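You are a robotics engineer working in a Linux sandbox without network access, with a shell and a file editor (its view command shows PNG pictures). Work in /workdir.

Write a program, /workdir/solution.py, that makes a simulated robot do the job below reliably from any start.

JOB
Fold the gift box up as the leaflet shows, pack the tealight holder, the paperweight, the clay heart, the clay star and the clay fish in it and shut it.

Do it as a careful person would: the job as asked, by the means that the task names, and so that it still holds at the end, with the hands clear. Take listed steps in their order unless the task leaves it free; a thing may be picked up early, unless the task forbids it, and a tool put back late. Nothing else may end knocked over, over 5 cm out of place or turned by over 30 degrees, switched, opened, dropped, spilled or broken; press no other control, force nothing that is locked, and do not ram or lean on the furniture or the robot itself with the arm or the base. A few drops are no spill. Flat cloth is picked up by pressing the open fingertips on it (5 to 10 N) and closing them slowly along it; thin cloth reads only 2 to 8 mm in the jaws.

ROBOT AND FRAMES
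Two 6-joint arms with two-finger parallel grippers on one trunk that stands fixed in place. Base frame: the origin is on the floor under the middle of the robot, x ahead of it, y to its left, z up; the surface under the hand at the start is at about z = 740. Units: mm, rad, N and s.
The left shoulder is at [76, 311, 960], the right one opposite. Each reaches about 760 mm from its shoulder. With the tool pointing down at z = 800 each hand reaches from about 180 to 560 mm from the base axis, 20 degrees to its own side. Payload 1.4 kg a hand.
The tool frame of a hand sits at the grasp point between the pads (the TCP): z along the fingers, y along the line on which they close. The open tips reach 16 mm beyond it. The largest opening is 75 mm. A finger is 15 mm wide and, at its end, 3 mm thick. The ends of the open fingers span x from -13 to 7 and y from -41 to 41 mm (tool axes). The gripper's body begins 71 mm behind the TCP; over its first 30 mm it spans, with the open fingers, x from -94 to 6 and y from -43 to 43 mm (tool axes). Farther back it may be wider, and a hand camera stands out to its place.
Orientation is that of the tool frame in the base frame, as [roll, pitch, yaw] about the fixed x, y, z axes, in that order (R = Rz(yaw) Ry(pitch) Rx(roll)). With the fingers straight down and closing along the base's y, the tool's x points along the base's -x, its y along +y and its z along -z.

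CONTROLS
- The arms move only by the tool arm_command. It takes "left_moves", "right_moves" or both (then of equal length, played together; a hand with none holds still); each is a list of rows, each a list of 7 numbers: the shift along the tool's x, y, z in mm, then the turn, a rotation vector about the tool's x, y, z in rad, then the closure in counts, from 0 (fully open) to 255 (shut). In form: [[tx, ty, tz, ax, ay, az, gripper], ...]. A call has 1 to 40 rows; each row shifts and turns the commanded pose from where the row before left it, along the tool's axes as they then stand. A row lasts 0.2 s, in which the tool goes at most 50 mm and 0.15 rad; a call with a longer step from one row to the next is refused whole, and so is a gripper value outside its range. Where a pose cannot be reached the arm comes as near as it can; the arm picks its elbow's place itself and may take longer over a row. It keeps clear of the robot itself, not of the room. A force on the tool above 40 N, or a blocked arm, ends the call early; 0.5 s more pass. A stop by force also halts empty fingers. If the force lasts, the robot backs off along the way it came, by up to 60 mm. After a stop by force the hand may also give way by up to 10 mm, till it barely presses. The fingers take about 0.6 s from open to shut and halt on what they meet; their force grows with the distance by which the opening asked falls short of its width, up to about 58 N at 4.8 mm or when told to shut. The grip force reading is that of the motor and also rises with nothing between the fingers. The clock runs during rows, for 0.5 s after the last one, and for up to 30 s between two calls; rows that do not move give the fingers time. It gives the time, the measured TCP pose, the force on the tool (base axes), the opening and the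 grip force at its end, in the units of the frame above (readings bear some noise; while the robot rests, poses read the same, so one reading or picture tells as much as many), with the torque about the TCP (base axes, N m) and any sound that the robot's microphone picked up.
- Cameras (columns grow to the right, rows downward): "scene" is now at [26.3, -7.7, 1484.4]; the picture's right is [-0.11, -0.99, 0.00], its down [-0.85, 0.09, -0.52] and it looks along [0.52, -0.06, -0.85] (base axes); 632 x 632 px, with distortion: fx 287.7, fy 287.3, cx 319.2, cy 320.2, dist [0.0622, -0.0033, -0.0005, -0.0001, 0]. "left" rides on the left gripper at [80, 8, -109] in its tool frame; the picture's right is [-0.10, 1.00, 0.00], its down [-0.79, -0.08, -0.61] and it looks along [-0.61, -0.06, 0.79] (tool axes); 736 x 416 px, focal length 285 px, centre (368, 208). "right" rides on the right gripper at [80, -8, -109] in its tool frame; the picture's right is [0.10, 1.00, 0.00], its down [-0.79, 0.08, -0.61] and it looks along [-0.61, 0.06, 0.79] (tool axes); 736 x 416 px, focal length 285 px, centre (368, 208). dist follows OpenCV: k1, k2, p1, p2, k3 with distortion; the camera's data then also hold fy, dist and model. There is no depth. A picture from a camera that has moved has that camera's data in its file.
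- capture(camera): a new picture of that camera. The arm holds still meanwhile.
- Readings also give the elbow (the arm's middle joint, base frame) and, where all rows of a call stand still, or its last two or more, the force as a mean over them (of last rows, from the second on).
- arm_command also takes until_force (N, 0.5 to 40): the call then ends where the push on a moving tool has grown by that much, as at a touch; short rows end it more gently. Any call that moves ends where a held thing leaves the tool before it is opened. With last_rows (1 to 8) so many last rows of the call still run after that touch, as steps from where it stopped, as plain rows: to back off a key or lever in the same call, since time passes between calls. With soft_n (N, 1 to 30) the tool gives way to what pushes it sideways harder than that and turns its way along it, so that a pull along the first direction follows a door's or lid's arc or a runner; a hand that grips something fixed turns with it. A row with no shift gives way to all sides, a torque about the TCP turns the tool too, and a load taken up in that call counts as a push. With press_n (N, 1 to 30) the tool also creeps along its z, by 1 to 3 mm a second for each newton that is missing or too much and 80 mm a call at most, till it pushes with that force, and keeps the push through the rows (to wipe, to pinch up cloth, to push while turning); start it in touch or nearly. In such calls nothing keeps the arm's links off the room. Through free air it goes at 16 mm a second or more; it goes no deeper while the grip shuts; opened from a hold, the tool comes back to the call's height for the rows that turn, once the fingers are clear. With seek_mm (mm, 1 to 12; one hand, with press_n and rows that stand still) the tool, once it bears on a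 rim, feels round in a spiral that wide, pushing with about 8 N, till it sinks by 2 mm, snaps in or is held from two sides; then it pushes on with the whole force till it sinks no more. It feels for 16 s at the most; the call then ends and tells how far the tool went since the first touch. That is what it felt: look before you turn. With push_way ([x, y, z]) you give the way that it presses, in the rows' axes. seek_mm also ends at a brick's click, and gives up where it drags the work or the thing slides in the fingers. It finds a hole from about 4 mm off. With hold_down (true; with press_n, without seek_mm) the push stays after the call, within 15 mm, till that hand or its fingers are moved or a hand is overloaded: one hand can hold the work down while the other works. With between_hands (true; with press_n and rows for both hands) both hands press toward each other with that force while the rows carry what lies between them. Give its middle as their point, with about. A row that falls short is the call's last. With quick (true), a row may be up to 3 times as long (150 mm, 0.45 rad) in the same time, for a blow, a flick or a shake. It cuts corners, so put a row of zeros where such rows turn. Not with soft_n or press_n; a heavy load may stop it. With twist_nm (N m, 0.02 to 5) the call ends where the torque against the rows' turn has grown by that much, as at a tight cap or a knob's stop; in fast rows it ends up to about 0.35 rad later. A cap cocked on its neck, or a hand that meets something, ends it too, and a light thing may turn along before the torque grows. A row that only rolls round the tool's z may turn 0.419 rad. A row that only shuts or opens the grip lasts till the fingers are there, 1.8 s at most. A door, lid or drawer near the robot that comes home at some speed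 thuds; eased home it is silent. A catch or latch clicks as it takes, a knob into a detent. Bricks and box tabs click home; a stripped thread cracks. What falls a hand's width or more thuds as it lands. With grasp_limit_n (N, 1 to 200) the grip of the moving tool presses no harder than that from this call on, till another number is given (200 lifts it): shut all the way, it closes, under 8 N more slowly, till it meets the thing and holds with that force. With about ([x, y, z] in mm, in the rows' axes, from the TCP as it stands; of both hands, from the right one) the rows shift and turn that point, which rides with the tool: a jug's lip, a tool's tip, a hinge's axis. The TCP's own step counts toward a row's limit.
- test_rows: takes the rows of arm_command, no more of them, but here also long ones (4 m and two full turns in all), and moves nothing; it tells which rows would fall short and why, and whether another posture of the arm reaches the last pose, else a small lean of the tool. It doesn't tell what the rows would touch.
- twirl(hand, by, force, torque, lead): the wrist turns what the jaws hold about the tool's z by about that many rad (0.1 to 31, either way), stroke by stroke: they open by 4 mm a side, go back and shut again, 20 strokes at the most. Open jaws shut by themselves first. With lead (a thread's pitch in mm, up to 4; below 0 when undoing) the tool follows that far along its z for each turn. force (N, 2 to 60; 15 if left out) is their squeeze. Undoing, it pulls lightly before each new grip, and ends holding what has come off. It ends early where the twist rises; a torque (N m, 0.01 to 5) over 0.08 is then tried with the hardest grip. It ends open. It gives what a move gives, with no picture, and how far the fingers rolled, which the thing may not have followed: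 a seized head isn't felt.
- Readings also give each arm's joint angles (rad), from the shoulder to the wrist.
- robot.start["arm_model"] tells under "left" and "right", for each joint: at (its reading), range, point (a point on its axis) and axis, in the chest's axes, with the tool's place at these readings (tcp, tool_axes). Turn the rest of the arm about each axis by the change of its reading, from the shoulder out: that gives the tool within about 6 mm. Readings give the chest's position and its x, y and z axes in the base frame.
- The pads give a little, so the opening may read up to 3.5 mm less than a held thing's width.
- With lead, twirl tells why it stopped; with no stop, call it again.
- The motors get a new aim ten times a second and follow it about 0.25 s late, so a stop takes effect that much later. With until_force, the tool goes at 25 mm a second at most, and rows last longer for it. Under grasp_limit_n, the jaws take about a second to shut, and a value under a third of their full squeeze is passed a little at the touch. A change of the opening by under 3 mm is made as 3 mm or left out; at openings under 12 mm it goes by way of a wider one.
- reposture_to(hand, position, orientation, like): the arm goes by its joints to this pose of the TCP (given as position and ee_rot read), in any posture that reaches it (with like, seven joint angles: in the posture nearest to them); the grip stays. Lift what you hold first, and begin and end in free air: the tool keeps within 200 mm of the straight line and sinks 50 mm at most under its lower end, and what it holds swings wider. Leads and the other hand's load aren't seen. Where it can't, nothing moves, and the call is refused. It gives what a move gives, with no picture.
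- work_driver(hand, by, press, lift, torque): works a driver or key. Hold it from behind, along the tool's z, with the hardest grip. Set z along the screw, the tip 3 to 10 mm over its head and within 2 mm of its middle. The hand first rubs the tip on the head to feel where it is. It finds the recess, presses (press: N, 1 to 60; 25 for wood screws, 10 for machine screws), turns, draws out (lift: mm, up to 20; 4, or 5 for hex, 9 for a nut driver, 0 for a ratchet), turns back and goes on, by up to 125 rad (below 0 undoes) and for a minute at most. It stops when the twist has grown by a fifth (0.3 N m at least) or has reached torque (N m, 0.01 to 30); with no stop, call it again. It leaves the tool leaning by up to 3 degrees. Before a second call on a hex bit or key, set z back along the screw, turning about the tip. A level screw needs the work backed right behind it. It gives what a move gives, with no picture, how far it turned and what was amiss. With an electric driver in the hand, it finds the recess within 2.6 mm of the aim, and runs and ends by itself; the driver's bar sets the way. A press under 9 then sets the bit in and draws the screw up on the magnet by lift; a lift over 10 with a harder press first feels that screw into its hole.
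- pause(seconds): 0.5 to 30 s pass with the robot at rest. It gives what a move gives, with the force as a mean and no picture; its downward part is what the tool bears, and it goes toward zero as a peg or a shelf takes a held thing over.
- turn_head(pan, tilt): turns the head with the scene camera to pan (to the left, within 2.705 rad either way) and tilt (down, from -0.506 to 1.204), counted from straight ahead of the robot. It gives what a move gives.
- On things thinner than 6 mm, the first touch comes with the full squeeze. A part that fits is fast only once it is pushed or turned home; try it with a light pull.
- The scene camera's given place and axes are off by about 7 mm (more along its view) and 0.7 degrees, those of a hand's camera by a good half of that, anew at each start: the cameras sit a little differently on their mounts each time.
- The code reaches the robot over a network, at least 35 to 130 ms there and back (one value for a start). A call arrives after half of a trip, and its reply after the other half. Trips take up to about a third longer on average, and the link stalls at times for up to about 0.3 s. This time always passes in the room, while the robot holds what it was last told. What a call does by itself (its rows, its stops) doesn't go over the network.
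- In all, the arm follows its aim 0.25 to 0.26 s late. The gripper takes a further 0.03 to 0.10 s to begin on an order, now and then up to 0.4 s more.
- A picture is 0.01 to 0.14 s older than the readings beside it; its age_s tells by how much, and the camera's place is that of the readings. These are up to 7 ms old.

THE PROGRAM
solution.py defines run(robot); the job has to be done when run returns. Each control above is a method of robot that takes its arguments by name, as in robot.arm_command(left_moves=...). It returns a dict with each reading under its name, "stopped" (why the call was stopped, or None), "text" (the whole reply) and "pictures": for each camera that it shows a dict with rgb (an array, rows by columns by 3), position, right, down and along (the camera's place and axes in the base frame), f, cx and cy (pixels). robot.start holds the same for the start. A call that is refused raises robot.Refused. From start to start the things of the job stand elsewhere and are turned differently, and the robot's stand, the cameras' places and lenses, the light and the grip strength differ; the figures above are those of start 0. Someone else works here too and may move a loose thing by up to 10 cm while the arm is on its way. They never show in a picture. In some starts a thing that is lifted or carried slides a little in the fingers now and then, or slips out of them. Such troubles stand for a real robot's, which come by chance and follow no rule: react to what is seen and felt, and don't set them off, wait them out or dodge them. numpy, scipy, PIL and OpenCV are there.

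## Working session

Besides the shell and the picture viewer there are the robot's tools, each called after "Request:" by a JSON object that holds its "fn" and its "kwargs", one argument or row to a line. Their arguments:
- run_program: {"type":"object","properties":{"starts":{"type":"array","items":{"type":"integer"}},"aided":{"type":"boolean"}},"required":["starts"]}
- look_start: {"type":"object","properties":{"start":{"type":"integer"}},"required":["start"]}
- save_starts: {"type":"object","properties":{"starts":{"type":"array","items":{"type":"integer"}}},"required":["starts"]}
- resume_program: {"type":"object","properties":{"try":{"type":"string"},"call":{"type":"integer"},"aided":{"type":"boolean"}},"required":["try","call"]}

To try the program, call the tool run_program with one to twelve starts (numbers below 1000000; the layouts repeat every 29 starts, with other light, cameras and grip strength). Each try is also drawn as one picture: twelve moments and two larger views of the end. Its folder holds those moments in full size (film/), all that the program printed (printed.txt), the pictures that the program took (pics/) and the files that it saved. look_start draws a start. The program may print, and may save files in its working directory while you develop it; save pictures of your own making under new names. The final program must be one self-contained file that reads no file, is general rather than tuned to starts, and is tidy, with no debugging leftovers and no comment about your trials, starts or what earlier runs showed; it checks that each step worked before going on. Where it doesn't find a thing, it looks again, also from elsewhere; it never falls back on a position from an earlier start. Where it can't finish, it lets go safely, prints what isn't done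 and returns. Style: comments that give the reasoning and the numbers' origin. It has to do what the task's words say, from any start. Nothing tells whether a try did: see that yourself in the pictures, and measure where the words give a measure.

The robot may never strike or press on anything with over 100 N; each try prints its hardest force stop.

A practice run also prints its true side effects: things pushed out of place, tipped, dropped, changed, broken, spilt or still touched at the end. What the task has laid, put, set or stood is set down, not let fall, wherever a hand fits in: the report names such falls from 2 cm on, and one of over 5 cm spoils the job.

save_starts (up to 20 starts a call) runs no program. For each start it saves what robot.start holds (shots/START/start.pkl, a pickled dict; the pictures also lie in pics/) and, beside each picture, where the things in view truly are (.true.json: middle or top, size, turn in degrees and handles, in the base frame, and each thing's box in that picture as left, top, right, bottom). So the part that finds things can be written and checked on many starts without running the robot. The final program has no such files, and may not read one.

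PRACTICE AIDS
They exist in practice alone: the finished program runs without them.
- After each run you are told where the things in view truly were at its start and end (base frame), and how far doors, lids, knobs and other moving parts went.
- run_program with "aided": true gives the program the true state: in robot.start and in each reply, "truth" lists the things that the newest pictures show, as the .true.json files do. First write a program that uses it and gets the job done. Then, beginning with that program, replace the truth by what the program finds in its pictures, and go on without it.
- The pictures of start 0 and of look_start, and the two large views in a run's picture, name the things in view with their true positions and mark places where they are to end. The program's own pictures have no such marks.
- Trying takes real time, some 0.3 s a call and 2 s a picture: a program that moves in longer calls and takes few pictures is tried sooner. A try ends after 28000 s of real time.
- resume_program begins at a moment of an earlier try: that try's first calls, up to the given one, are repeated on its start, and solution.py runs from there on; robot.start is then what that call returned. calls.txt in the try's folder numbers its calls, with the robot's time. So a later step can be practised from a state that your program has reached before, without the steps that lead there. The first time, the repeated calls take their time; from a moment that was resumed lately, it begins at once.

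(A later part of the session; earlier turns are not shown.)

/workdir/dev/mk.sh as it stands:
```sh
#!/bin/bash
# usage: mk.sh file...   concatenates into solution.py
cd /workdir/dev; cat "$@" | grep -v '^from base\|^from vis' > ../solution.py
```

```bash
cd /workdir; ls; wc -l src/*; cat src/mk.sh
```

```text
dev
pics
runs
shots
solution.py
src
start0
tmp
   360 src/1core.py
   477 src/2see.py
   277 src/3station.py
   235 src/4pack.py
   477 src/5fold.py
   203 src/6lid.py
    13 src/7main.py
    66 src/dev.py
     6 src/mk.sh
  2114 total
#!/bin/bash
# mk.sh [UPTO [RUN INDEX]]  dev build (EXP=file appends an experiment);   mk.sh final  -> clean solution.py
cd /workdir/src
if [ "$1" = final ]; then cat [1-7]*.py | grep -v '# DEV' > ../solution.py; exit; fi
{ cat [1-6]*.py dev.py; echo "UPTO = ${1:-None}"; [ -n "$2" ] && echo "FROM = ('$2', $3)" || echo "FROM = None"; [ -n "$EXP" ] && cat ../$EXP; } > ../solution.py
exit 0
```

```bash
cd /workdir; cat src/6lid.py src/7main.py
```

```text
# -------------------------------------------------------------------- the lid

class Job(Folder):
    def touch(self, axes, place, force=(0, 0, 0), opening=0.0):
        """The Aim that has the point between the fingertips at a place."""
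        return pushing(Aim(self.box @ frame(axes, place - axes @ TIP), opening), self.box[:3, :3] @ force)

    def lid_push(self, first, last):
        """Aims that come from behind and push the lid on; the angles are those of back wall and lid together."""
        axes, lid = stance(180, -15, -40), min(self.angles["lid"], first)

        def aim(total, off=0):
            back = min(total - lid, 90)
            if total < 58:
                # The lid still overhangs, so its end rides on the finger's side.
                point, _, inward = underside("lid", LID, back=back, lid=total - back)
                point, reach = point + 24 * axes[:, 2] - 6 * axes[:, 1], LID
            else:
                # The fingertip moves toward the crease to leave the lid's end to the other hand.
                reach = np.interp(total, [95, 125], [140, 100])
                point, _, inward = underside("lid", reach, back=back, lid=total - back)
                point = point - 1.5 * inward
            return self.touch(axes, point - off * FRONT, (off == 0) * MOMENT / reach * inward)

        return [aim(first, 60), aim(first, 25)], [aim(total) for total in np.linspace(first, last, int((last - first) / 9) + 2)]

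    def wall_hold(self):
        """The left hand's Aims above and on the front wall's top, where it holds the box down clear of the items."""
        axes, top = stance(180, 0, 45), np.array([0, 80.5, 54])
        return [self.touch(axes, top + 12 * UP), self.touch(axes, top, -14 * UP)]

    def back_plans(self):
        """The jaws take the flap flat and hoist the lid by it; then the fingertips can push from behind."""
        def aim(back, flap, opening, off=0):
            point, onward, inward = underside("flap", 20, back=back, flap=flap)
            axes = about("x", 90 - back - max(flap, 60)) @ stance(180, -25)
            return self.touch(axes, point + CARD / 2 * inward + off * onward, opening=opening)

        rest = self.angles["flap"]
        take = [aim(0, rest, 50, 45), aim(0, rest, 50), aim(0, rest, 25)] + [aim(0, 60, 0)] * 4
        hoist = [aim(back, 60, 0) for back in np.linspace(6, 50, 8)]
        drop = [aim(24, 60, 0), aim(24, 60, 50), aim(24, 60, 50), aim(24, 60, 50, 45)]
        near, push = self.lid_push(max(17, self.angles["back"] + self.angles["lid"]), 108)
        leave = [Aim(aim.pose, 0) for aim in sum(self.lid_push(55, 108), [])[::-1]]
        plan = self.rate(self.right, [near] * int(self.angles["back"] > 12) + [take, hoist, drop, near, push, leave])
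        # Once the lid is up, the box cannot be slid any more; so there has to be room to shut it, too.
        yield plan._replace(margin=min(plan.margin, self.rate(self.right, self.lid_push(108, 140)).margin, self.choose(self.tuck_plans)[0]))

    def raise_back(self, attempt):
        arm, holder, (*_, take, hoist, drop, near, push, leave) = self.begin(self.back_plans)
        above, hold = self.wall_hold()
        self.travel(holder, above)
        self.press(holder, hold)
        if self.angles["back"] <= 12:
            self.move(arm, take[1:], 12, grasp_limit_n=30)
            self.move(arm, hoist, 12)
            self.wait(3)
            self.move(arm, drop, 14)
            self.angles.update(back=14, lid=4)
            self.travel(arm, near[0])
        self.move(arm, near[1:], 14)
        self.move(arm, push, 10)
        self.wait(3)
        note(self, "pushed", arm, push[-1])  # DEV
        self.move(arm, leave, 20)
        self.angles.update(back=42, lid=6)
        self.let_go(holder)

    def straddle(self, lean, lid, flap, off=0.0):
        """The Aim that has one fingertip on the flap, with the push that both creases take, and the
        other just over the lid, so that the lid cannot slip up and away. The first fingertip starts
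        near the flap's edge, for it slides toward the crease as the flap bends; its pad gives by 2 mm."""
        reach = np.interp(flap, [55, 90], [35, 27])
        upper, _, down = underside("lid", LID - 20, back=90, lid=lid)
        lower, onward, inward = underside("flap", reach, back=90, lid=lid, flap=flap)
        upper, lower = upper - np.interp(flap, [50, 90], [9, 4]) * down, lower + 2 * inward
        axes = stance(180, 0, np.degrees(np.arctan2(upper[2] - lower[2], lower[1] - upper[1]))) @ about("y", lean)
        push = MOMENT / reach * np.clip((flap - 45) / 70, 0, 1)
        drag = (.7 * MOMENT - push * (reach + LID * np.cos(np.radians(flap)))) / (LID * np.sin(np.radians(flap)))
        return self.put(axes, lower - off * axes[:, 2], norm(lower - upper), FRONT, (off == 0) * (push * inward + drag * onward))

    def tuck_plans(self):
        """The left hand's part in shutting the lid. The flap's edge comes level with the front wall when the lid is
        at 74 degrees, and clears it when bent by 97. Bent much farther, it would lose the spring that holds the lid shut."""
        flap, bend = np.clip(self.angles["flap"], 40, 70), 103
        # High up, the hand reaches far only with its wrist leaning toward the robot.
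        for lean in (0, -12, -24):
            hold, hover = self.wall_hold(), self.straddle(lean, 49, flap, 25)
            rise = [self.touch(stance(180, 0, 45), [0, 125, 74]), self.touch(stance(180, lean, 25), [0, 140, 174], opening=hover.opening), hover]
            meet = [self.straddle(lean, 49, flap), self.straddle(lean, 57, flap + 8)]
            tuck = [self.straddle(lean, lid, angle) for lid, angle in (
                (61, max(64, flap + 14)), (63, 79), (65, 90), (67, bend - 3), (70, bend), (73, bend), (76, bend), (79, bend - 2))]

            def flush(lid, lean_y):
                """The hand turns about its fingertip on the lid until the other one clears the front wall."""
                point = underside("lid", LID - 20, back=90, lid=lid)[0]
                return self.put(stance(180, 0, lean_y) @ about("y", lean), point, tuck[-1].opening, -FRONT, -3 * UP)

            home = [flush(*row) for row in ((80, 45), (80, 20), (81, -8), (86, -8), (90, -8))]
            yield self.rate(self.left, [hold, rise[:2], rise[2:], meet, tuck, home], abs(lean) / 3)

    def shut_lid(self):
        """The right hand pushes the lid over while the left holds the front wall. The left then takes the lid
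        over by its flap, and the right backs the box up while the flap is bent in behind the front wall."""
        left, right = self.left, self.right
        hold, rise, hover, meet, tuck, home = self.choose(self.tuck_plans)[1][0].parts
        near, push = self.lid_push(max(50, self.angles["back"] + self.angles["lid"]), 140)
        self.travel_together({left: hold[0], right: near[0]})
        self.check_box()
        self.press(left, hold[1])
        self.move(right, near[1:], 14)
        self.move(right, push, 10)
        note(self, "pushed", right, push[-1])  # DEV
        self.move(left, [raised(hold[1], 5)] + rise + hover, 16)
        for aim in meet: self.move(left, aim, 7); note(self, "met", left, aim)  # DEV
        self.move(left, meet[-1], 7)
        planned, behind, wall = self.box, stance(180, -15, -40), np.array([0, -90, 47.])
        backing = self.touch(behind, wall)
        self.move(right, [self.touch(behind, np.array(place)) for place in ([0, -60, 135.], [0, -115, 90.], wall - 25 * FRONT)]
                  + [pushing(backing, 1.5 * self.box[:3, 1])], 14)

        def backed(aim, step):
            """The right hand meets the left one's push, and tells where the box has got to."""
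            push = max(1, -aim.push[:3] @ self.box[:3, 1])
            self.play({left: self.track(left, aim, step), right: self.track(right, pushing(backing, push * self.box[:3, 1]), step)})
            self.box = self.box @ frame(origin=(carry(inv(self.box) @ right.pose, TIP)[1] - wall[1]) * FRONT)

        def followed(aim, inward=0):
            return aim._replace(pose=self.box @ frame(origin=-inward * FRONT) @ inv(planned) @ aim.pose)

        extra, inward = np.zeros(3), 0
        for aim in tuck:
            while True:
                backed(pushing(followed(aim, inward), extra), 4)
                extra = np.clip(left.make_up(extra, followed(aim, inward), 20, np.diag([0, 1, 1])), [0, -6, -2], [0, 3, 2])
                note(self, "tuck", left, followed(aim, inward), extra)  # DEV
                if left.miss(aim)[2] > -5:
                    break
                # The hand does not sink: the flap's edge stands on the front wall, and is pushed on until it drops in.
                inward += 1.5
                if inward > 15:
                    raise Trouble("the flap does not go in")
        backed(followed(home[0]), 6)
        note(self, "home", left, followed(home[0]))  # DEV
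        for aim in home[1:-1]: self.move(left, followed(aim), 5); note(self, "home", left, followed(aim))  # DEV
        self.move(left, followed(home[-2]), 5)
        self.press_home(followed(home[-1]))
        self.move(right, self.touch(behind, wall + [0, -25, 20]), 10)
        self.let_go(left)

    def press_home(self, flush):
        """The wings and the flap rub, so the push grows until the lid is level with the walls."""
        for force in (0, 2, 4, 6, 8, 11):
            self.move(self.left, [pushing(flush, -force * UP)] * 3, 5)
            note(self, "home", self.left, flush)  # DEV
            if self.left.miss(flush)[2] > -1:
                break
        self.wait(3)
        self.angles.update(back=88, lid=92, flap=88)

    def press_lid(self):
        flush = self.choose(self.tuck_plans)[1][0].parts[-1][-1]
        self.travel(self.left, raised(flush, 60))
        self.check_box()
        self.move(self.left, Aim(flush.pose), 6)
        self.press_home(flush)
        self.let_go(self.left)

    def shut(self):
        def total():
            return self.angles["back"] + self.angles["lid"]

        def action(attempt):
            if total() > 160:
                self.press_lid()
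            elif self.angles["lid"] < 40:
                self.shut_lid()
            else:
                raise Trouble("the lid has sprung open")

        ajar = [{"back": back, "lid": lid, "flap": flap} for back, lid in (
            (0, 0), (14, 4), (28, 5), (40, 7), (6, 32), (48, 20), (48, 34), (48, 52), (70, 55), (85, 65), (88, 78)) for flap in (20, 55)]
        self.achieve("fold the back wall up", lambda attempt: self.angles["back"] > 25, self.raise_back, ajar[:12])
        self.achieve("shut the lid", lambda attempt: self.angles["back"] > 80 and total() > 177.5 and self.misfit < .015,
                     action, ajar[6:] + [{"back": 88, "lid": 92, "flap": 88}])

    def steps(self):
        """The leaflet's steps in their order. The items go in before the back wall comes up, as the lid
        would then stand in their way."""
        steps = [("find the blank", self.survey)]
        steps += [(f"find the {arm.name} arm's errors", partial(self.calibrate, arm)) for arm in self.arms.values()]
        steps += [("look at the blank", self.look), ("slide the blank into reach", self.centre)]
        steps += [(f"fold the {name} up", partial(self.fold_up, name, 150, 76)) for name in ("near side", "far side")]
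        steps += [(f"fold the {side} {end} ear in", partial(self.fold_ear, f"{side} {end} ear"))
                  for end in ("front", "back") for side in ("near", "far")]
        steps += [("roll the front wall", self.fold_front)]
        # The wings lean in, so that they find their way; the flap stays springy, so that it holds the lid shut.
        steps += [(f"fold the {name} up", partial(self.fold_up, name, angle, enough))
                  for name, angle, enough in (("far wing", 158, 88), ("near wing", 158, 86), ("flap", 95, 35))]
        steps += [(f"pack the {name}", partial(self.pack, name)) for name in ITEMS]
        return steps + [("shut the box", self.shut)]


def run(robot):
    job = Job(robot)
    steps = job.steps()
    for index, (name, step) in enumerate(steps):
        try:
            step()
        except (Trouble, robot.Refused) as trouble:
            job.retreat()
            print(f"Gave up: {trouble}. Not done: " + "; ".join(name for name, _ in steps[index:]) + ".")
            return
    print("The box is folded, packed and shut.")
```

```bash
cd /workdir; cat src/1core.py src/dev.py
```

```text
import re
from collections import namedtuple
from functools import partial
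from itertools import product

import cv2
import numpy as np
from scipy.ndimage import maximum_filter1d
from scipy.optimize import least_squares
from scipy.spatial.distance import cdist
from scipy.spatial.transform import Rotation

TABLE = 740.0
HANDS = ("left", "right")
UP = np.array([0, 0, 1.0])
inv, norm = np.linalg.inv, np.linalg.norm


class Trouble(Exception):
    """A step cannot be done or did not go as planned."""


# ---------------------------------------------------------------- geometry

def turn(vector):
    return Rotation.from_rotvec(np.asarray(vector, float)).as_matrix()


def turn_of(matrix):
    return Rotation.from_matrix(matrix[:3, :3]).as_rotvec()


def about(axis, degrees):
    return turn(np.radians(degrees) * np.eye(3)["xyz".index(axis)])


def frame(axes=np.eye(3), origin=(0, 0, 0)):
    pose = np.eye(4)
    pose[:3, :3] = axes
    pose[:3, 3] = origin
    return pose


def small(x):
    return frame(turn(x[3:6]), x[:3])


def carry(pose, points):
    return np.asarray(points, float) @ pose[:3, :3].T + pose[:3, 3]


def unit(vector):
    vector = np.asarray(vector, float)
    return vector / norm(vector, axis=-1, keepdims=True)


def on_table(x, y, yaw):
    return frame(turn([0, 0, yaw]), [x, y, TABLE])


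def yaw_of(pose):
    return np.arctan2(pose[1, 0], pose[0, 0])


def between(a, b, share):
    return frame(a[:3, :3] @ turn(share * turn_of(a[:3, :3].T @ b[:3, :3])),
                 a[:3, 3] + share * (b[:3, 3] - a[:3, 3]))


def stance(facing, lean_x=0.0, lean_y=0.0):
    """Tool axes with the fingers down and the tool's x toward the azimuth `facing`;
    the wrist then leans toward +x and +y by the given degrees."""
    return about("y", lean_x) @ about("x", -lean_y) @ about("z", facing) @ np.diag([1.0, -1.0, -1.0])


# -------------------------------------------------------------------- arms

# The fingertip as the hand cameras show it (tool axes): 11 mm wide, 2.7 mm thick.
TIP_FRONT, TIP_BACK, TIP_Z, TIP_THICK = 6.5, -4.8, 14.8, 2.7
TIP = np.array([1, 0, TIP_Z])
OPEN = 75.0


def hand_balls(opening):
    """Balls (x, y, z, radius; tool axes) that cover a hand, measured in the other hand's pictures."""
    finger = np.array([(1, 1.5, 9, 6), (-3, 3, -4, 10), (-9, 6, -22, 16), (-10, 14, -44, 18), (-38, 14, -47, 17),
                       (-8, 16, -62, 18), (-41, 16, -62, 18), (-74, 16, -62, 18)]) + [0, opening / 2, 0, 0]
    body = [(x, y, -76, 21) for x in (-76, -44, -12) for y in (-25, 25)] \
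        + [(-44, 0, z, 34) for z in (-105, -135, -165, -195)] \
        + [(x, 0, -122, 9) for x in (5, 25, 45, 65)] + [(87, 0, -121, 23)]
    return np.vstack([finger, finger * [1, -1, 1, 1], body])


def apart(a, b):
    """The least distance between two sets of balls."""
    return (cdist(a[:, :3], b[:, :3]) - a[:, 3:] - b[:, 3]).min(initial=999)


# One row's aim: the tool's true pose, the opening, and the push (N, and N mm about the TCP).
Aim = namedtuple("Aim", "pose opening push", defaults=(None, np.zeros(6)))


class Arm:
    """One arm: the maker's kinematics, and corrections fitted to the hand camera's pictures."""

    JOINTS = [0, 1, 3, 4, 5, 6]      # the third reading belongs to no joint
    # Expected size of each correction: joint zeros, base shift and turn, camera
    # shift and turn, sag per N m of gravity, and play.
    SPREAD = np.r_[.02, .015, .015, .06, .04, .05, [12] * 3, [.012] * 3, [3] * 3, [.005] * 3,
                   .0001, .0006, .0006, .0015, .0015, .0001, [.001] * 6]
    STIFFNESS = np.array([80, 80, 80, 10, 10, 10.])      # N m a rad, from pressing on the table
    USUAL = np.r_[[0] * 18, 0, .0004, .0004, .0036, .0022, 0, 0, 0, 0, .002, .002, 0]

    def __init__(self, start, name):
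        self.name = name
        self.side = 1 if name == "left" else -1
        model = start["arm_model"][name]
        chest = frame(np.array(start["chest axes"]).T, start["chest position"])
        self.at, self.limits, points, axes = (np.array(model[key], float)[self.JOINTS]
                                              for key in ("at", "range", "point", "axis"))
        self.limits[2, 0] = .42      # with a straighter elbow the arm lags by centimetres and seconds
        self.points, self.axes = carry(chest, points), unit(axes) @ chest[:3, :3].T
        self.tool = chest @ frame(turn(turn_of(np.array(model["tool_axes"]).T)), model["tcp"])
        s = self.side
        self.given_mount = frame(turn(turn_of(np.array([[-.0975 * s, -.787, -.6092],
                                                        [.9952, -.0771 * s, -.0596 * s],
                                                        [0, -.6121, .7907]]))), [80.15, 7.8 * s, -109.3])
        self.fix = self.USUAL.copy()
        self.read(start)
        self.settle()
        self.opening = self.gap

    def read(self, reply):
        self.joints = np.array(reply[self.name + "_joint angles"], float)[self.JOINTS]
        self.reading = frame(Rotation.from_euler("xyz", reply[self.name + "_ee_rot"]).as_matrix(),
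                             reply[self.name + "_position"])
        self.gap = reply[self.name + "_finger_gap"]
        self.force = np.array(reply[self.name + "_ft_force"], float)
        self.squeeze = reply[self.name + "_finger_force"]

    def settle(self, push=np.zeros(6)):
        """Takes the arm's aim to be where it is, with that push."""
        self.push = push
        self.aim, self.aim_joints = self.pose, self.joints
        self.command = self.chain(self.wound(self.joints, push))[0] @ inv(self.chain(self.joints)[0]) @ self.reading

    def chain(self, joints):
        """The tool's pose by the maker's model, with each joint's place and axis."""
        pose, points, axes = np.eye(4), [], []
        for point, axis, r in zip(self.points, self.axes, turn(self.axes * (joints - self.at)[:, None])):
            points.append(pose[:3, :3] @ point + pose[:3, 3])
            axes.append(pose[:3, :3] @ axis)
            pose = pose @ frame(r, point - r @ point)
        return pose @ self.tool, np.array(points), np.array(axes)

    def gravity(self, joints, push=np.zeros(6)):
        """The load on each joint (N m): gravity, from rough link masses, less the tool's push."""
        tool, p, axes = self.chain(joints)
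        centres = np.array([p[0], (p[1] + p[2]) / 2, (p[2] + p[3]) / 2, p[4], p[5], (p[5] + tool[:3, 3]) / 2])
        weights = np.triu(np.tile(9.81e-3 * np.array([0, 1.4, 1.0, .45, .4, .7]), (6, 1)))
        levers = weights @ centres - weights.sum(1)[:, None] * p
        return levers[:, 0] * axes[:, 1] - levers[:, 1] * axes[:, 0] \
            - (np.cross(axes, tool[:3, 3] - p) @ push[:3] + axes @ push[3:]) / 1000

    def bend(self, joints, fix, torque=None):
        torque = self.gravity(joints) if torque is None else torque
        return fix[:6] + fix[18:24] * torque + fix[24:30] * np.tanh(torque / .1)

    def seat(self, fix):
        return frame(origin=self.points[0]) @ small(fix[6:12]) @ frame(origin=-self.points[0])

    def true_pose(self, joints, fix=None, torque=None):
        fix = self.fix if fix is None else fix
        return self.seat(fix) @ self.chain(joints + self.bend(joints, fix, torque))[0]

    @property
    def pose(self):
        """Where the tool truly is. The pose reading is finer than the joint readings."""
        return self.true_pose(self.joints, torque=self.gravity(self.joints, self.push)) \
            @ inv(self.chain(self.joints)[0]) @ self.reading

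    @property
    def mount(self):
        return self.given_mount @ small(self.fix[12:18])

    def solve(self, goal, seed=None, push=np.zeros(6)):
        """Joint readings at which the tool truly is at goal, and by how many mm they miss it."""
        joints = np.array([0, .8, 1.3, .8, 1.57, 0]) if seed is None else seed.copy()
        goal = inv(self.seat(self.fix)) @ goal
        for step in range(50):
            if step < 3 or step % 4 == 0:
                bend = self.bend(joints, self.fix, self.gravity(joints, push))
            tool, points, axes = self.chain(joints + bend)
            miss = np.r_[goal[:3, 3] - tool[:3, 3], 200 * turn_of(goal[:3, :3] @ tool[:3, :3].T)]
            if norm(miss) < .03:
                break
            slope = np.vstack([np.cross(axes, tool[:3, 3] - points).T, 200 * axes.T])
            change = np.linalg.solve(slope.T @ slope + (10 + miss @ miss / 2) * np.eye(6), slope.T @ miss)
            joints = np.clip(joints + change, *self.limits.T)
        return joints, norm(miss)

    def wound(self, joints, push):
        """The joints' aims at which the soft arm gives that push."""
        tool, points, axes = self.chain(joints)
        return joints + (np.cross(axes, tool[:3, 3] - points) @ push[:3] + axes @ push[3:]) / 1000 / self.STIFFNESS

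    def lasting(self, aim, joints=None):
        """The Aim with as much of its push as a call may end on. An arm that ends more than
        50 mm, and 3.3 mm for each newton, off its command counts as blocked."""
        if not aim.push.any():
            return aim
        joints = self.solve(aim.pose, joints, aim.push)[0]
        lead = norm((self.chain(self.wound(joints, aim.push))[0] - self.chain(joints)[0])[:3, 3])
        return aim._replace(push=aim.push * 40 / max(40, lead - 3.2 * norm(aim.push[:3])))

    def make_up(self, extra, aim, most, plane):
        """The further push (N), at most `most`, that makes up what the fingertips miss of an aim.
        Both count only in a plane, given as the matrix that projects onto it."""
        tool, points, axes = self.chain(self.joints)
        levers = np.cross(axes, carry(tool, TIP) - points) @ plane
        give = levers.T @ (levers / (1000 * self.STIFFNESS[:, None]))      # mm a newton
        extra = extra + .8 * np.linalg.solve(give + np.eye(3), plane @ self.miss(aim))
        return extra * min(1, most / (norm(extra) + 1e-9))

    def miss(self, aim):
        return carry(aim.pose, TIP) - carry(self.pose, TIP)

    def balls(self, joints, opening):
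        """Balls that cover the hand, the wrist and the forearm."""
        tool, p, _ = self.chain(joints + self.bend(joints, self.fix))
        hand = hand_balls(opening)
        arm = [p[2] + s * (p[3] - p[2]) for s in np.linspace(0, 1, 7)] + [p[4], (p[3] + p[4]) / 2]
        centres = carry(self.seat(self.fix), np.vstack([carry(tool, hand[:, :3]), arm]))
        return np.c_[centres, np.r_[hand[:, 3], [50] * 9]]

    def off_front(self, joints):
        """The robot keeps even an open hand off its own front, which is at x = 157 up to z = 915."""
        hand = hand_balls(OPEN)
        x, _, z = carry(self.chain(joints)[0], hand[:, :3]).T - hand[:, 3]
        return np.maximum(x - 157, z - 915).min()

    def room(self, joints):
        """By how many mm a posture keeps off the joints' limits, a stretched elbow and the robot's front."""
        limits = np.minimum(joints - self.limits[:, 0], self.limits[:, 1] - joints) * [100, 100, 45, 100, 100, 100]
        return min(*limits, self.off_front(joints))


def pushing(aim, extra):
    """The Aim with a further push at the fingertips."""
    return aim._replace(push=aim.push + np.r_[extra, np.cross(aim.pose[:3, :3] @ TIP, extra)])


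def closure(opening):
    return float(np.clip(255 * (1 - opening / OPEN), 0, 255))


class Rig:
    """Moves the hands through true poses and keeps the readings."""

    def __init__(self, robot):
        self.robot = robot
        self.arms = {name: Arm(robot.start, name) for name in HANDS}
        self.left, self.right = self.arms["left"], self.arms["right"]
        self.reply = robot.start
        self.unsure = set()      # the arms whose command a stop has changed
        self.clicked = False

    def other(self, arm):
        return self.left if arm is self.right else self.right

    def take(self, reply):
        self.reply = reply
        self.clicked |= bool(re.search("heard:.*click", reply["text"]))
        for arm in self.arms.values():
            arm.read(reply)
        odd = [l for l in reply["text"].split("\n") if not l.startswith(("time", "left_", "right_", "chest", "head", "left joints", "right joints", "stops so", "stopped in"))]  # DEV
        for a in self.arms.values():  # DEV
            if reply["stopped"] or norm((a.command - a.reading)[:3, 3]) > 47 + 3.3 * norm(a.push[:3]): log("  lead", a.name, round(norm((a.command - a.reading)[:3, 3])), a.push[:3], a.force)  # DEV
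        if odd or reply["stopped"]: log("  !!", reply["time"], reply["stopped"], odd)  # DEV

    def rows(self, aims):
        """The rows that take each arm to its Aim. The robot allows 50 mm and 0.15 rad a row."""
        goals, rows = {}, []
        for arm, aim in aims.items():
            arm.aim, arm.opening, arm.push = aim
            arm.aim_joints, miss = arm.solve(arm.aim, arm.aim_joints, arm.push)
            if miss > 1: log("  !! miss", arm.name, round(miss, 1), arm.aim_joints.round(2))  # DEV
            goals[arm] = arm.chain(arm.wound(arm.aim_joints, arm.push))[0]
        near = apart(*[a.balls(a.aim_joints, a.opening) for a in self.arms.values()]); self.nearest = min(near, getattr(self, "nearest", 999))  # DEV
        ways = [inv(arm.command) @ goal for arm, goal in goals.items()]
        for left in range(int(max(max(norm(way[:3, 3]) / 49, norm(turn_of(way)) / .148) for way in ways)) + 1, 0, -1):
            rows.append({})
            for arm, goal in goals.items():
                way = inv(arm.command) @ goal
                row = np.r_[way[:3, 3], turn_of(way)] / left
                arm.command = arm.command @ small(row)
                rows[-1][arm.name + "_moves"] = [*row.tolist(), closure(arm.opening)]
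        return rows

    def play(self, tracks, carrying=False, **options):
        """Runs lists of Aims together, one list an arm."""
        steps = [{arm: track[min(index, len(track) - 1)] for arm, track in tracks.items()}
                 for index in range(max(map(len, tracks.values())))]
        rows = [(index, row) for index, aims in enumerate(steps) for row in self.rows(aims)]
        for first in range(0, len(rows), 40):
            part = [row for _, row in rows[first:first + 40]]
            self.take(self.robot.arm_command(**{key: [row[key] for row in part] for key in part[0]}, **options))
            stopped = self.reply["stopped"] or ""
            if not stopped and "out of reach" not in self.reply["text"]:
                continue
            row = re.search(r"row (\d+)", stopped or self.reply["text"].split("out of reach")[1])
            index = rows[min(first + int(row.group(1) if row else 1), len(rows)) - 1][0]
            wanted = {arm: Aim(arm.aim, arm.opening, arm.push) for arm in self.arms.values()} | steps[index]
            # A stop makes both hands' commands the measured poses; a row that falls short keeps its push.
            for arm in self.arms.values() if stopped else tracks:
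                arm.settle(wanted[arm].push * (not stopped))
                self.unsure.add(arm)
            if carrying or "left the tool" not in stopped:
                raise Trouble(stopped or "a pose was out of reach")
            # Card that yields between the jaws counts as a lost load, so the pushes are built up again.
            self.play({arm: self.track(arm, aim, 9) for arm, aim in wanted.items()}, **options)
            return self.play({arm: [aims[arm] for aims in steps[index:]] for arm in tracks}, **options)

    @staticmethod
    def track(arm, goals, step=25.0):
        """Rows of at most `step` mm, and a third as many newtons, from the arm's aim through Aims."""
        rows, last = [], Aim(arm.aim, arm.opening, arm.push)
        goals = goals if isinstance(goals, list) else [goals]
        for goal in goals[:-1] + [arm.lasting(goals[-1])]:
            goal = goal._replace(opening=last.opening) if goal.opening is None else goal
            way = inv(last.pose) @ goal.pose
            count = int(np.ceil(max(.5, norm(way[:3, 3]) / step, norm(goal.push[:3] - last.push[:3]) / (step / 3),
                                    norm(turn_of(way)) / min(.13, step / 100))))
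            rows += [Aim(between(last.pose, goal.pose, s), goal.opening, last.push + s * (goal.push - last.push))
                     for s in np.arange(1, count + 1) / count]
            last = goal
        return rows

    def move(self, arm, goals, step=25.0, **options):
        self.play({arm: self.track(arm, goals, step)}, **options)

    def steer(self, arm, aims, most, crease, step=8):
        """Goes through pushing Aims. The card never resists quite as foreseen, so what the fingertips
        miss across the crease is made up by a further push of at most `most` N."""
        extra, across = np.zeros(3), np.eye(3) - np.outer(crease, crease)
        for aim in aims:
            for _ in range(3):
                self.move(arm, pushing(aim, extra), step)
                note(self, "steer", arm, aim, extra)  # DEV
                spent, extra = norm(extra) > most - .1, arm.make_up(extra, aim, most, across)
                if spent or norm(across @ arm.miss(aim)) < 6:
                    break

    def wait(self, seconds):
        self.take(self.robot.pause(seconds=seconds))

    def picture(self, camera):
        reply = self.robot.capture(camera=camera)
        keep(self, camera, reply)  # DEV
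        return reply["pictures"][camera]


import pickle, glob, os, builtins, time, traceback
np.set_printoptions(precision=1, suppress=True, linewidth=170)
LOG = []
def log(*a):
    with open('out.txt', 'a') as f: builtins.print(*a, file=f)
LONG = {'right side': 'near side', 'left side': 'far side', 'right front ear': 'near front ear', 'left front ear': 'far front ear', 'right back ear': 'near back ear', 'left back ear': 'far back ear', 'front wall': 'front', 'wall top': 'top', 'inner wall': 'inner', 'back wall': 'back', 'lid': 'lid', 'lid flap': 'flap', 'right lid wing': 'near wing', 'left lid wing': 'far wing'}
def print(*a): pass
def ab(n): return ''.join(w[0] for w in n.split()) if ' ' in n else n
def th_of(reply): return {t['name']: t for t in reply.get('truth', [])}
def ang(reply): return {LONG[k[9:]]: t['now'] for k, t in th_of(reply).items() if 'now' in t}
def keep(j, camera, reply):
    j.shot = reply
    LOG.append((camera, dict(box=j.box, angles=dict(j.angles), cam=j.scene_camera, state={a.name: (a.pose @ a.mount) for a in j.arms.values()}), reply))
def true_box(j, reply):
    b = th_of(reply).get('gift box')
    if not b: return ''
    if not hasattr(j, 'off'): j.off = j.box[:2, 3] - b['centre'][:2]
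    return f"err {j.box[:2, 3] - j.off - b['centre'][:2]} {(np.degrees(yaw_of(j.box)) - b['yaw']) % 360 - 180:.1f}" + (f" tilt {b['tilt']}" if b['tilt'] else '')
def true_item(j, name):
    t = th_of(j.shot).get(name)
    return t and hasattr(j, 'off') and f"err {j.items[name].middle[:2] - j.off - t['centre'][:2]}"
def seen(j, loose, misfit):
    A = ang(j.shot)
    log(f" look {j.reply['time']:.0f} box {j.box[:2, 3]} {np.degrees(yaw_of(j.box)):.1f}", true_box(j, j.shot), f"fit {misfit:.3f}", *[f"{ab(n)}={j.angles[n]:.0f}({A.get(n, '')})" for n in loose], 'no:' + ','.join(n[-5:] for n in ITEMS if n not in j.items) if len(j.items) < 5 else '')
def changes(j):
    A = ang(j.reply); old = getattr(j, 'last_ang', {}); j.last_ang = {**old, **A}
    return ' '.join(f"{ab(n)}={v}" for n, v in A.items() if abs(v - old.get(n, 0)) > 1.5)
def note(j, what, arm, aim, extra=None, tilt=False):
    A = ang(j.reply); old = getattr(j, 'last_ang', {}); j.last_ang = {**old, **A}
    miss = arm.miss(aim) @ j.box[:3, :3]
    if what == 'hover' and norm(miss) < 6: return
    log(f"    {what} {arm.name[0]} miss {miss}", '' if extra is None else f"x {extra @ j.box[:3, :3]}", f"gap {arm.gap} {arm.squeeze}", f"tilt {np.degrees(turn_of(aim.pose[:3, :3] @ arm.pose[:3, :3].T)) @ j.box[:3, :3]}" if tilt else '', *[f"{ab(n)}={v}" for n, v in A.items() if abs(v - old.get(n, 0)) > 1.5], true_box(j, j.reply) if what in ('tuck', 'dwelt', 'met', 'pushed', 'home') else '', f"y {j.box[1, 3]:.0f}" if what in ('tuck', 'home') else '', reach_of(j) if what in ('tuck', 'met') and j.angles['back'] > 20 else '')
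def reach_of(j):
    A = j.last_ang; p, on, inn = underside('flap', 0, back=A['back'], lid=A['lid'], flap=A['flap']); d = carry(inv(j.box) @ j.left.pose, tip_of(j.left.pose[:3, :3], j.box[:3, 1], j.left.gap)) - p
    return f"r {d @ on:.0f} in {d @ inn:.1f}"
class Counting:
    def __init__(s, robot): s.r = robot; s.n = 0; s.start = robot.start; s.Refused = robot.Refused
    def __getattr__(s, k):
        f = getattr(s.r, k)
        def g(*a, **kw):
            s.n += 1; return f(*a, **kw)
        return g
def mark(j, index):
    d = {k: v for k, v in j.__dict__.items() if k not in ('robot', 'reply', 'shot', 'left', 'right', 'arms', 'parked', 'table', 'items')}
    d.update(items={n: tuple(i) for n, i in j.items.items()}, arms={n: a.__dict__ for n, a in j.arms.items()}, parked=[a.name for a in j.parked], table=j.table and j.table.__dict__, calls=j.robot.n)
    pickle.dump(d, open(f'state_{index}.pkl', 'wb'))
def load(j, run, index):
    d = pickle.load(open(glob.glob(f'/workdir/runs/{run}*/state_{index}.pkl')[0], 'rb'))
    for n, a in d.pop('arms').items(): j.arms[n].__dict__.update(a)
    j.items = {n: Item(*i) for n, i in d.pop('items').items()}
    j.parked = {j.arms[n] for n in d.pop('parked')}; j.table = Table.__new__(Table); j.table.__dict__.update(d.pop('table')); j.table.__dict__.setdefault('leaflet', on_table(600, 143, 0)); j.table.__dict__.setdefault('half_width', 212); j.robot.n = d.pop('calls'); j.__dict__.update(d)
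def run(robot):
    j = Job(Counting(robot)); steps = j.steps(); t0 = time.time()
    if FROM:
        hits = [d for d in glob.glob(f'/workdir/runs/{FROM[0]}*') for m in re.finditer(rf'== {FROM[1]} .*call \d+, (\d+) s', open(d + '/out.txt').read()) if abs(int(m[1]) - robot.start['time']) < 4]
        log('from', hits); load(j, os.path.basename(hits[0]), FROM[1])
    try:
        for index, (name, step) in list(enumerate(steps))[FROM[1] if FROM else 0:UPTO]:
            mark(j, index); log(f"== {index} {name} (call {j.robot.n}, {j.reply['time']:.0f} s, real {time.time() - t0:.0f}, near {getattr(j, 'nearest', 0):.0f})"); j.nearest = 999
            step()
        mark(j, index + 1); log(f"== DONE call {j.robot.n} real {time.time() - t0:.0f}")
    except Exception as e:
        log('== FAILED', repr(e) if isinstance(e, Trouble) else traceback.format_exc()[-900:])
    pickle.dump(LOG, open('log.pkl', 'wb'))
```

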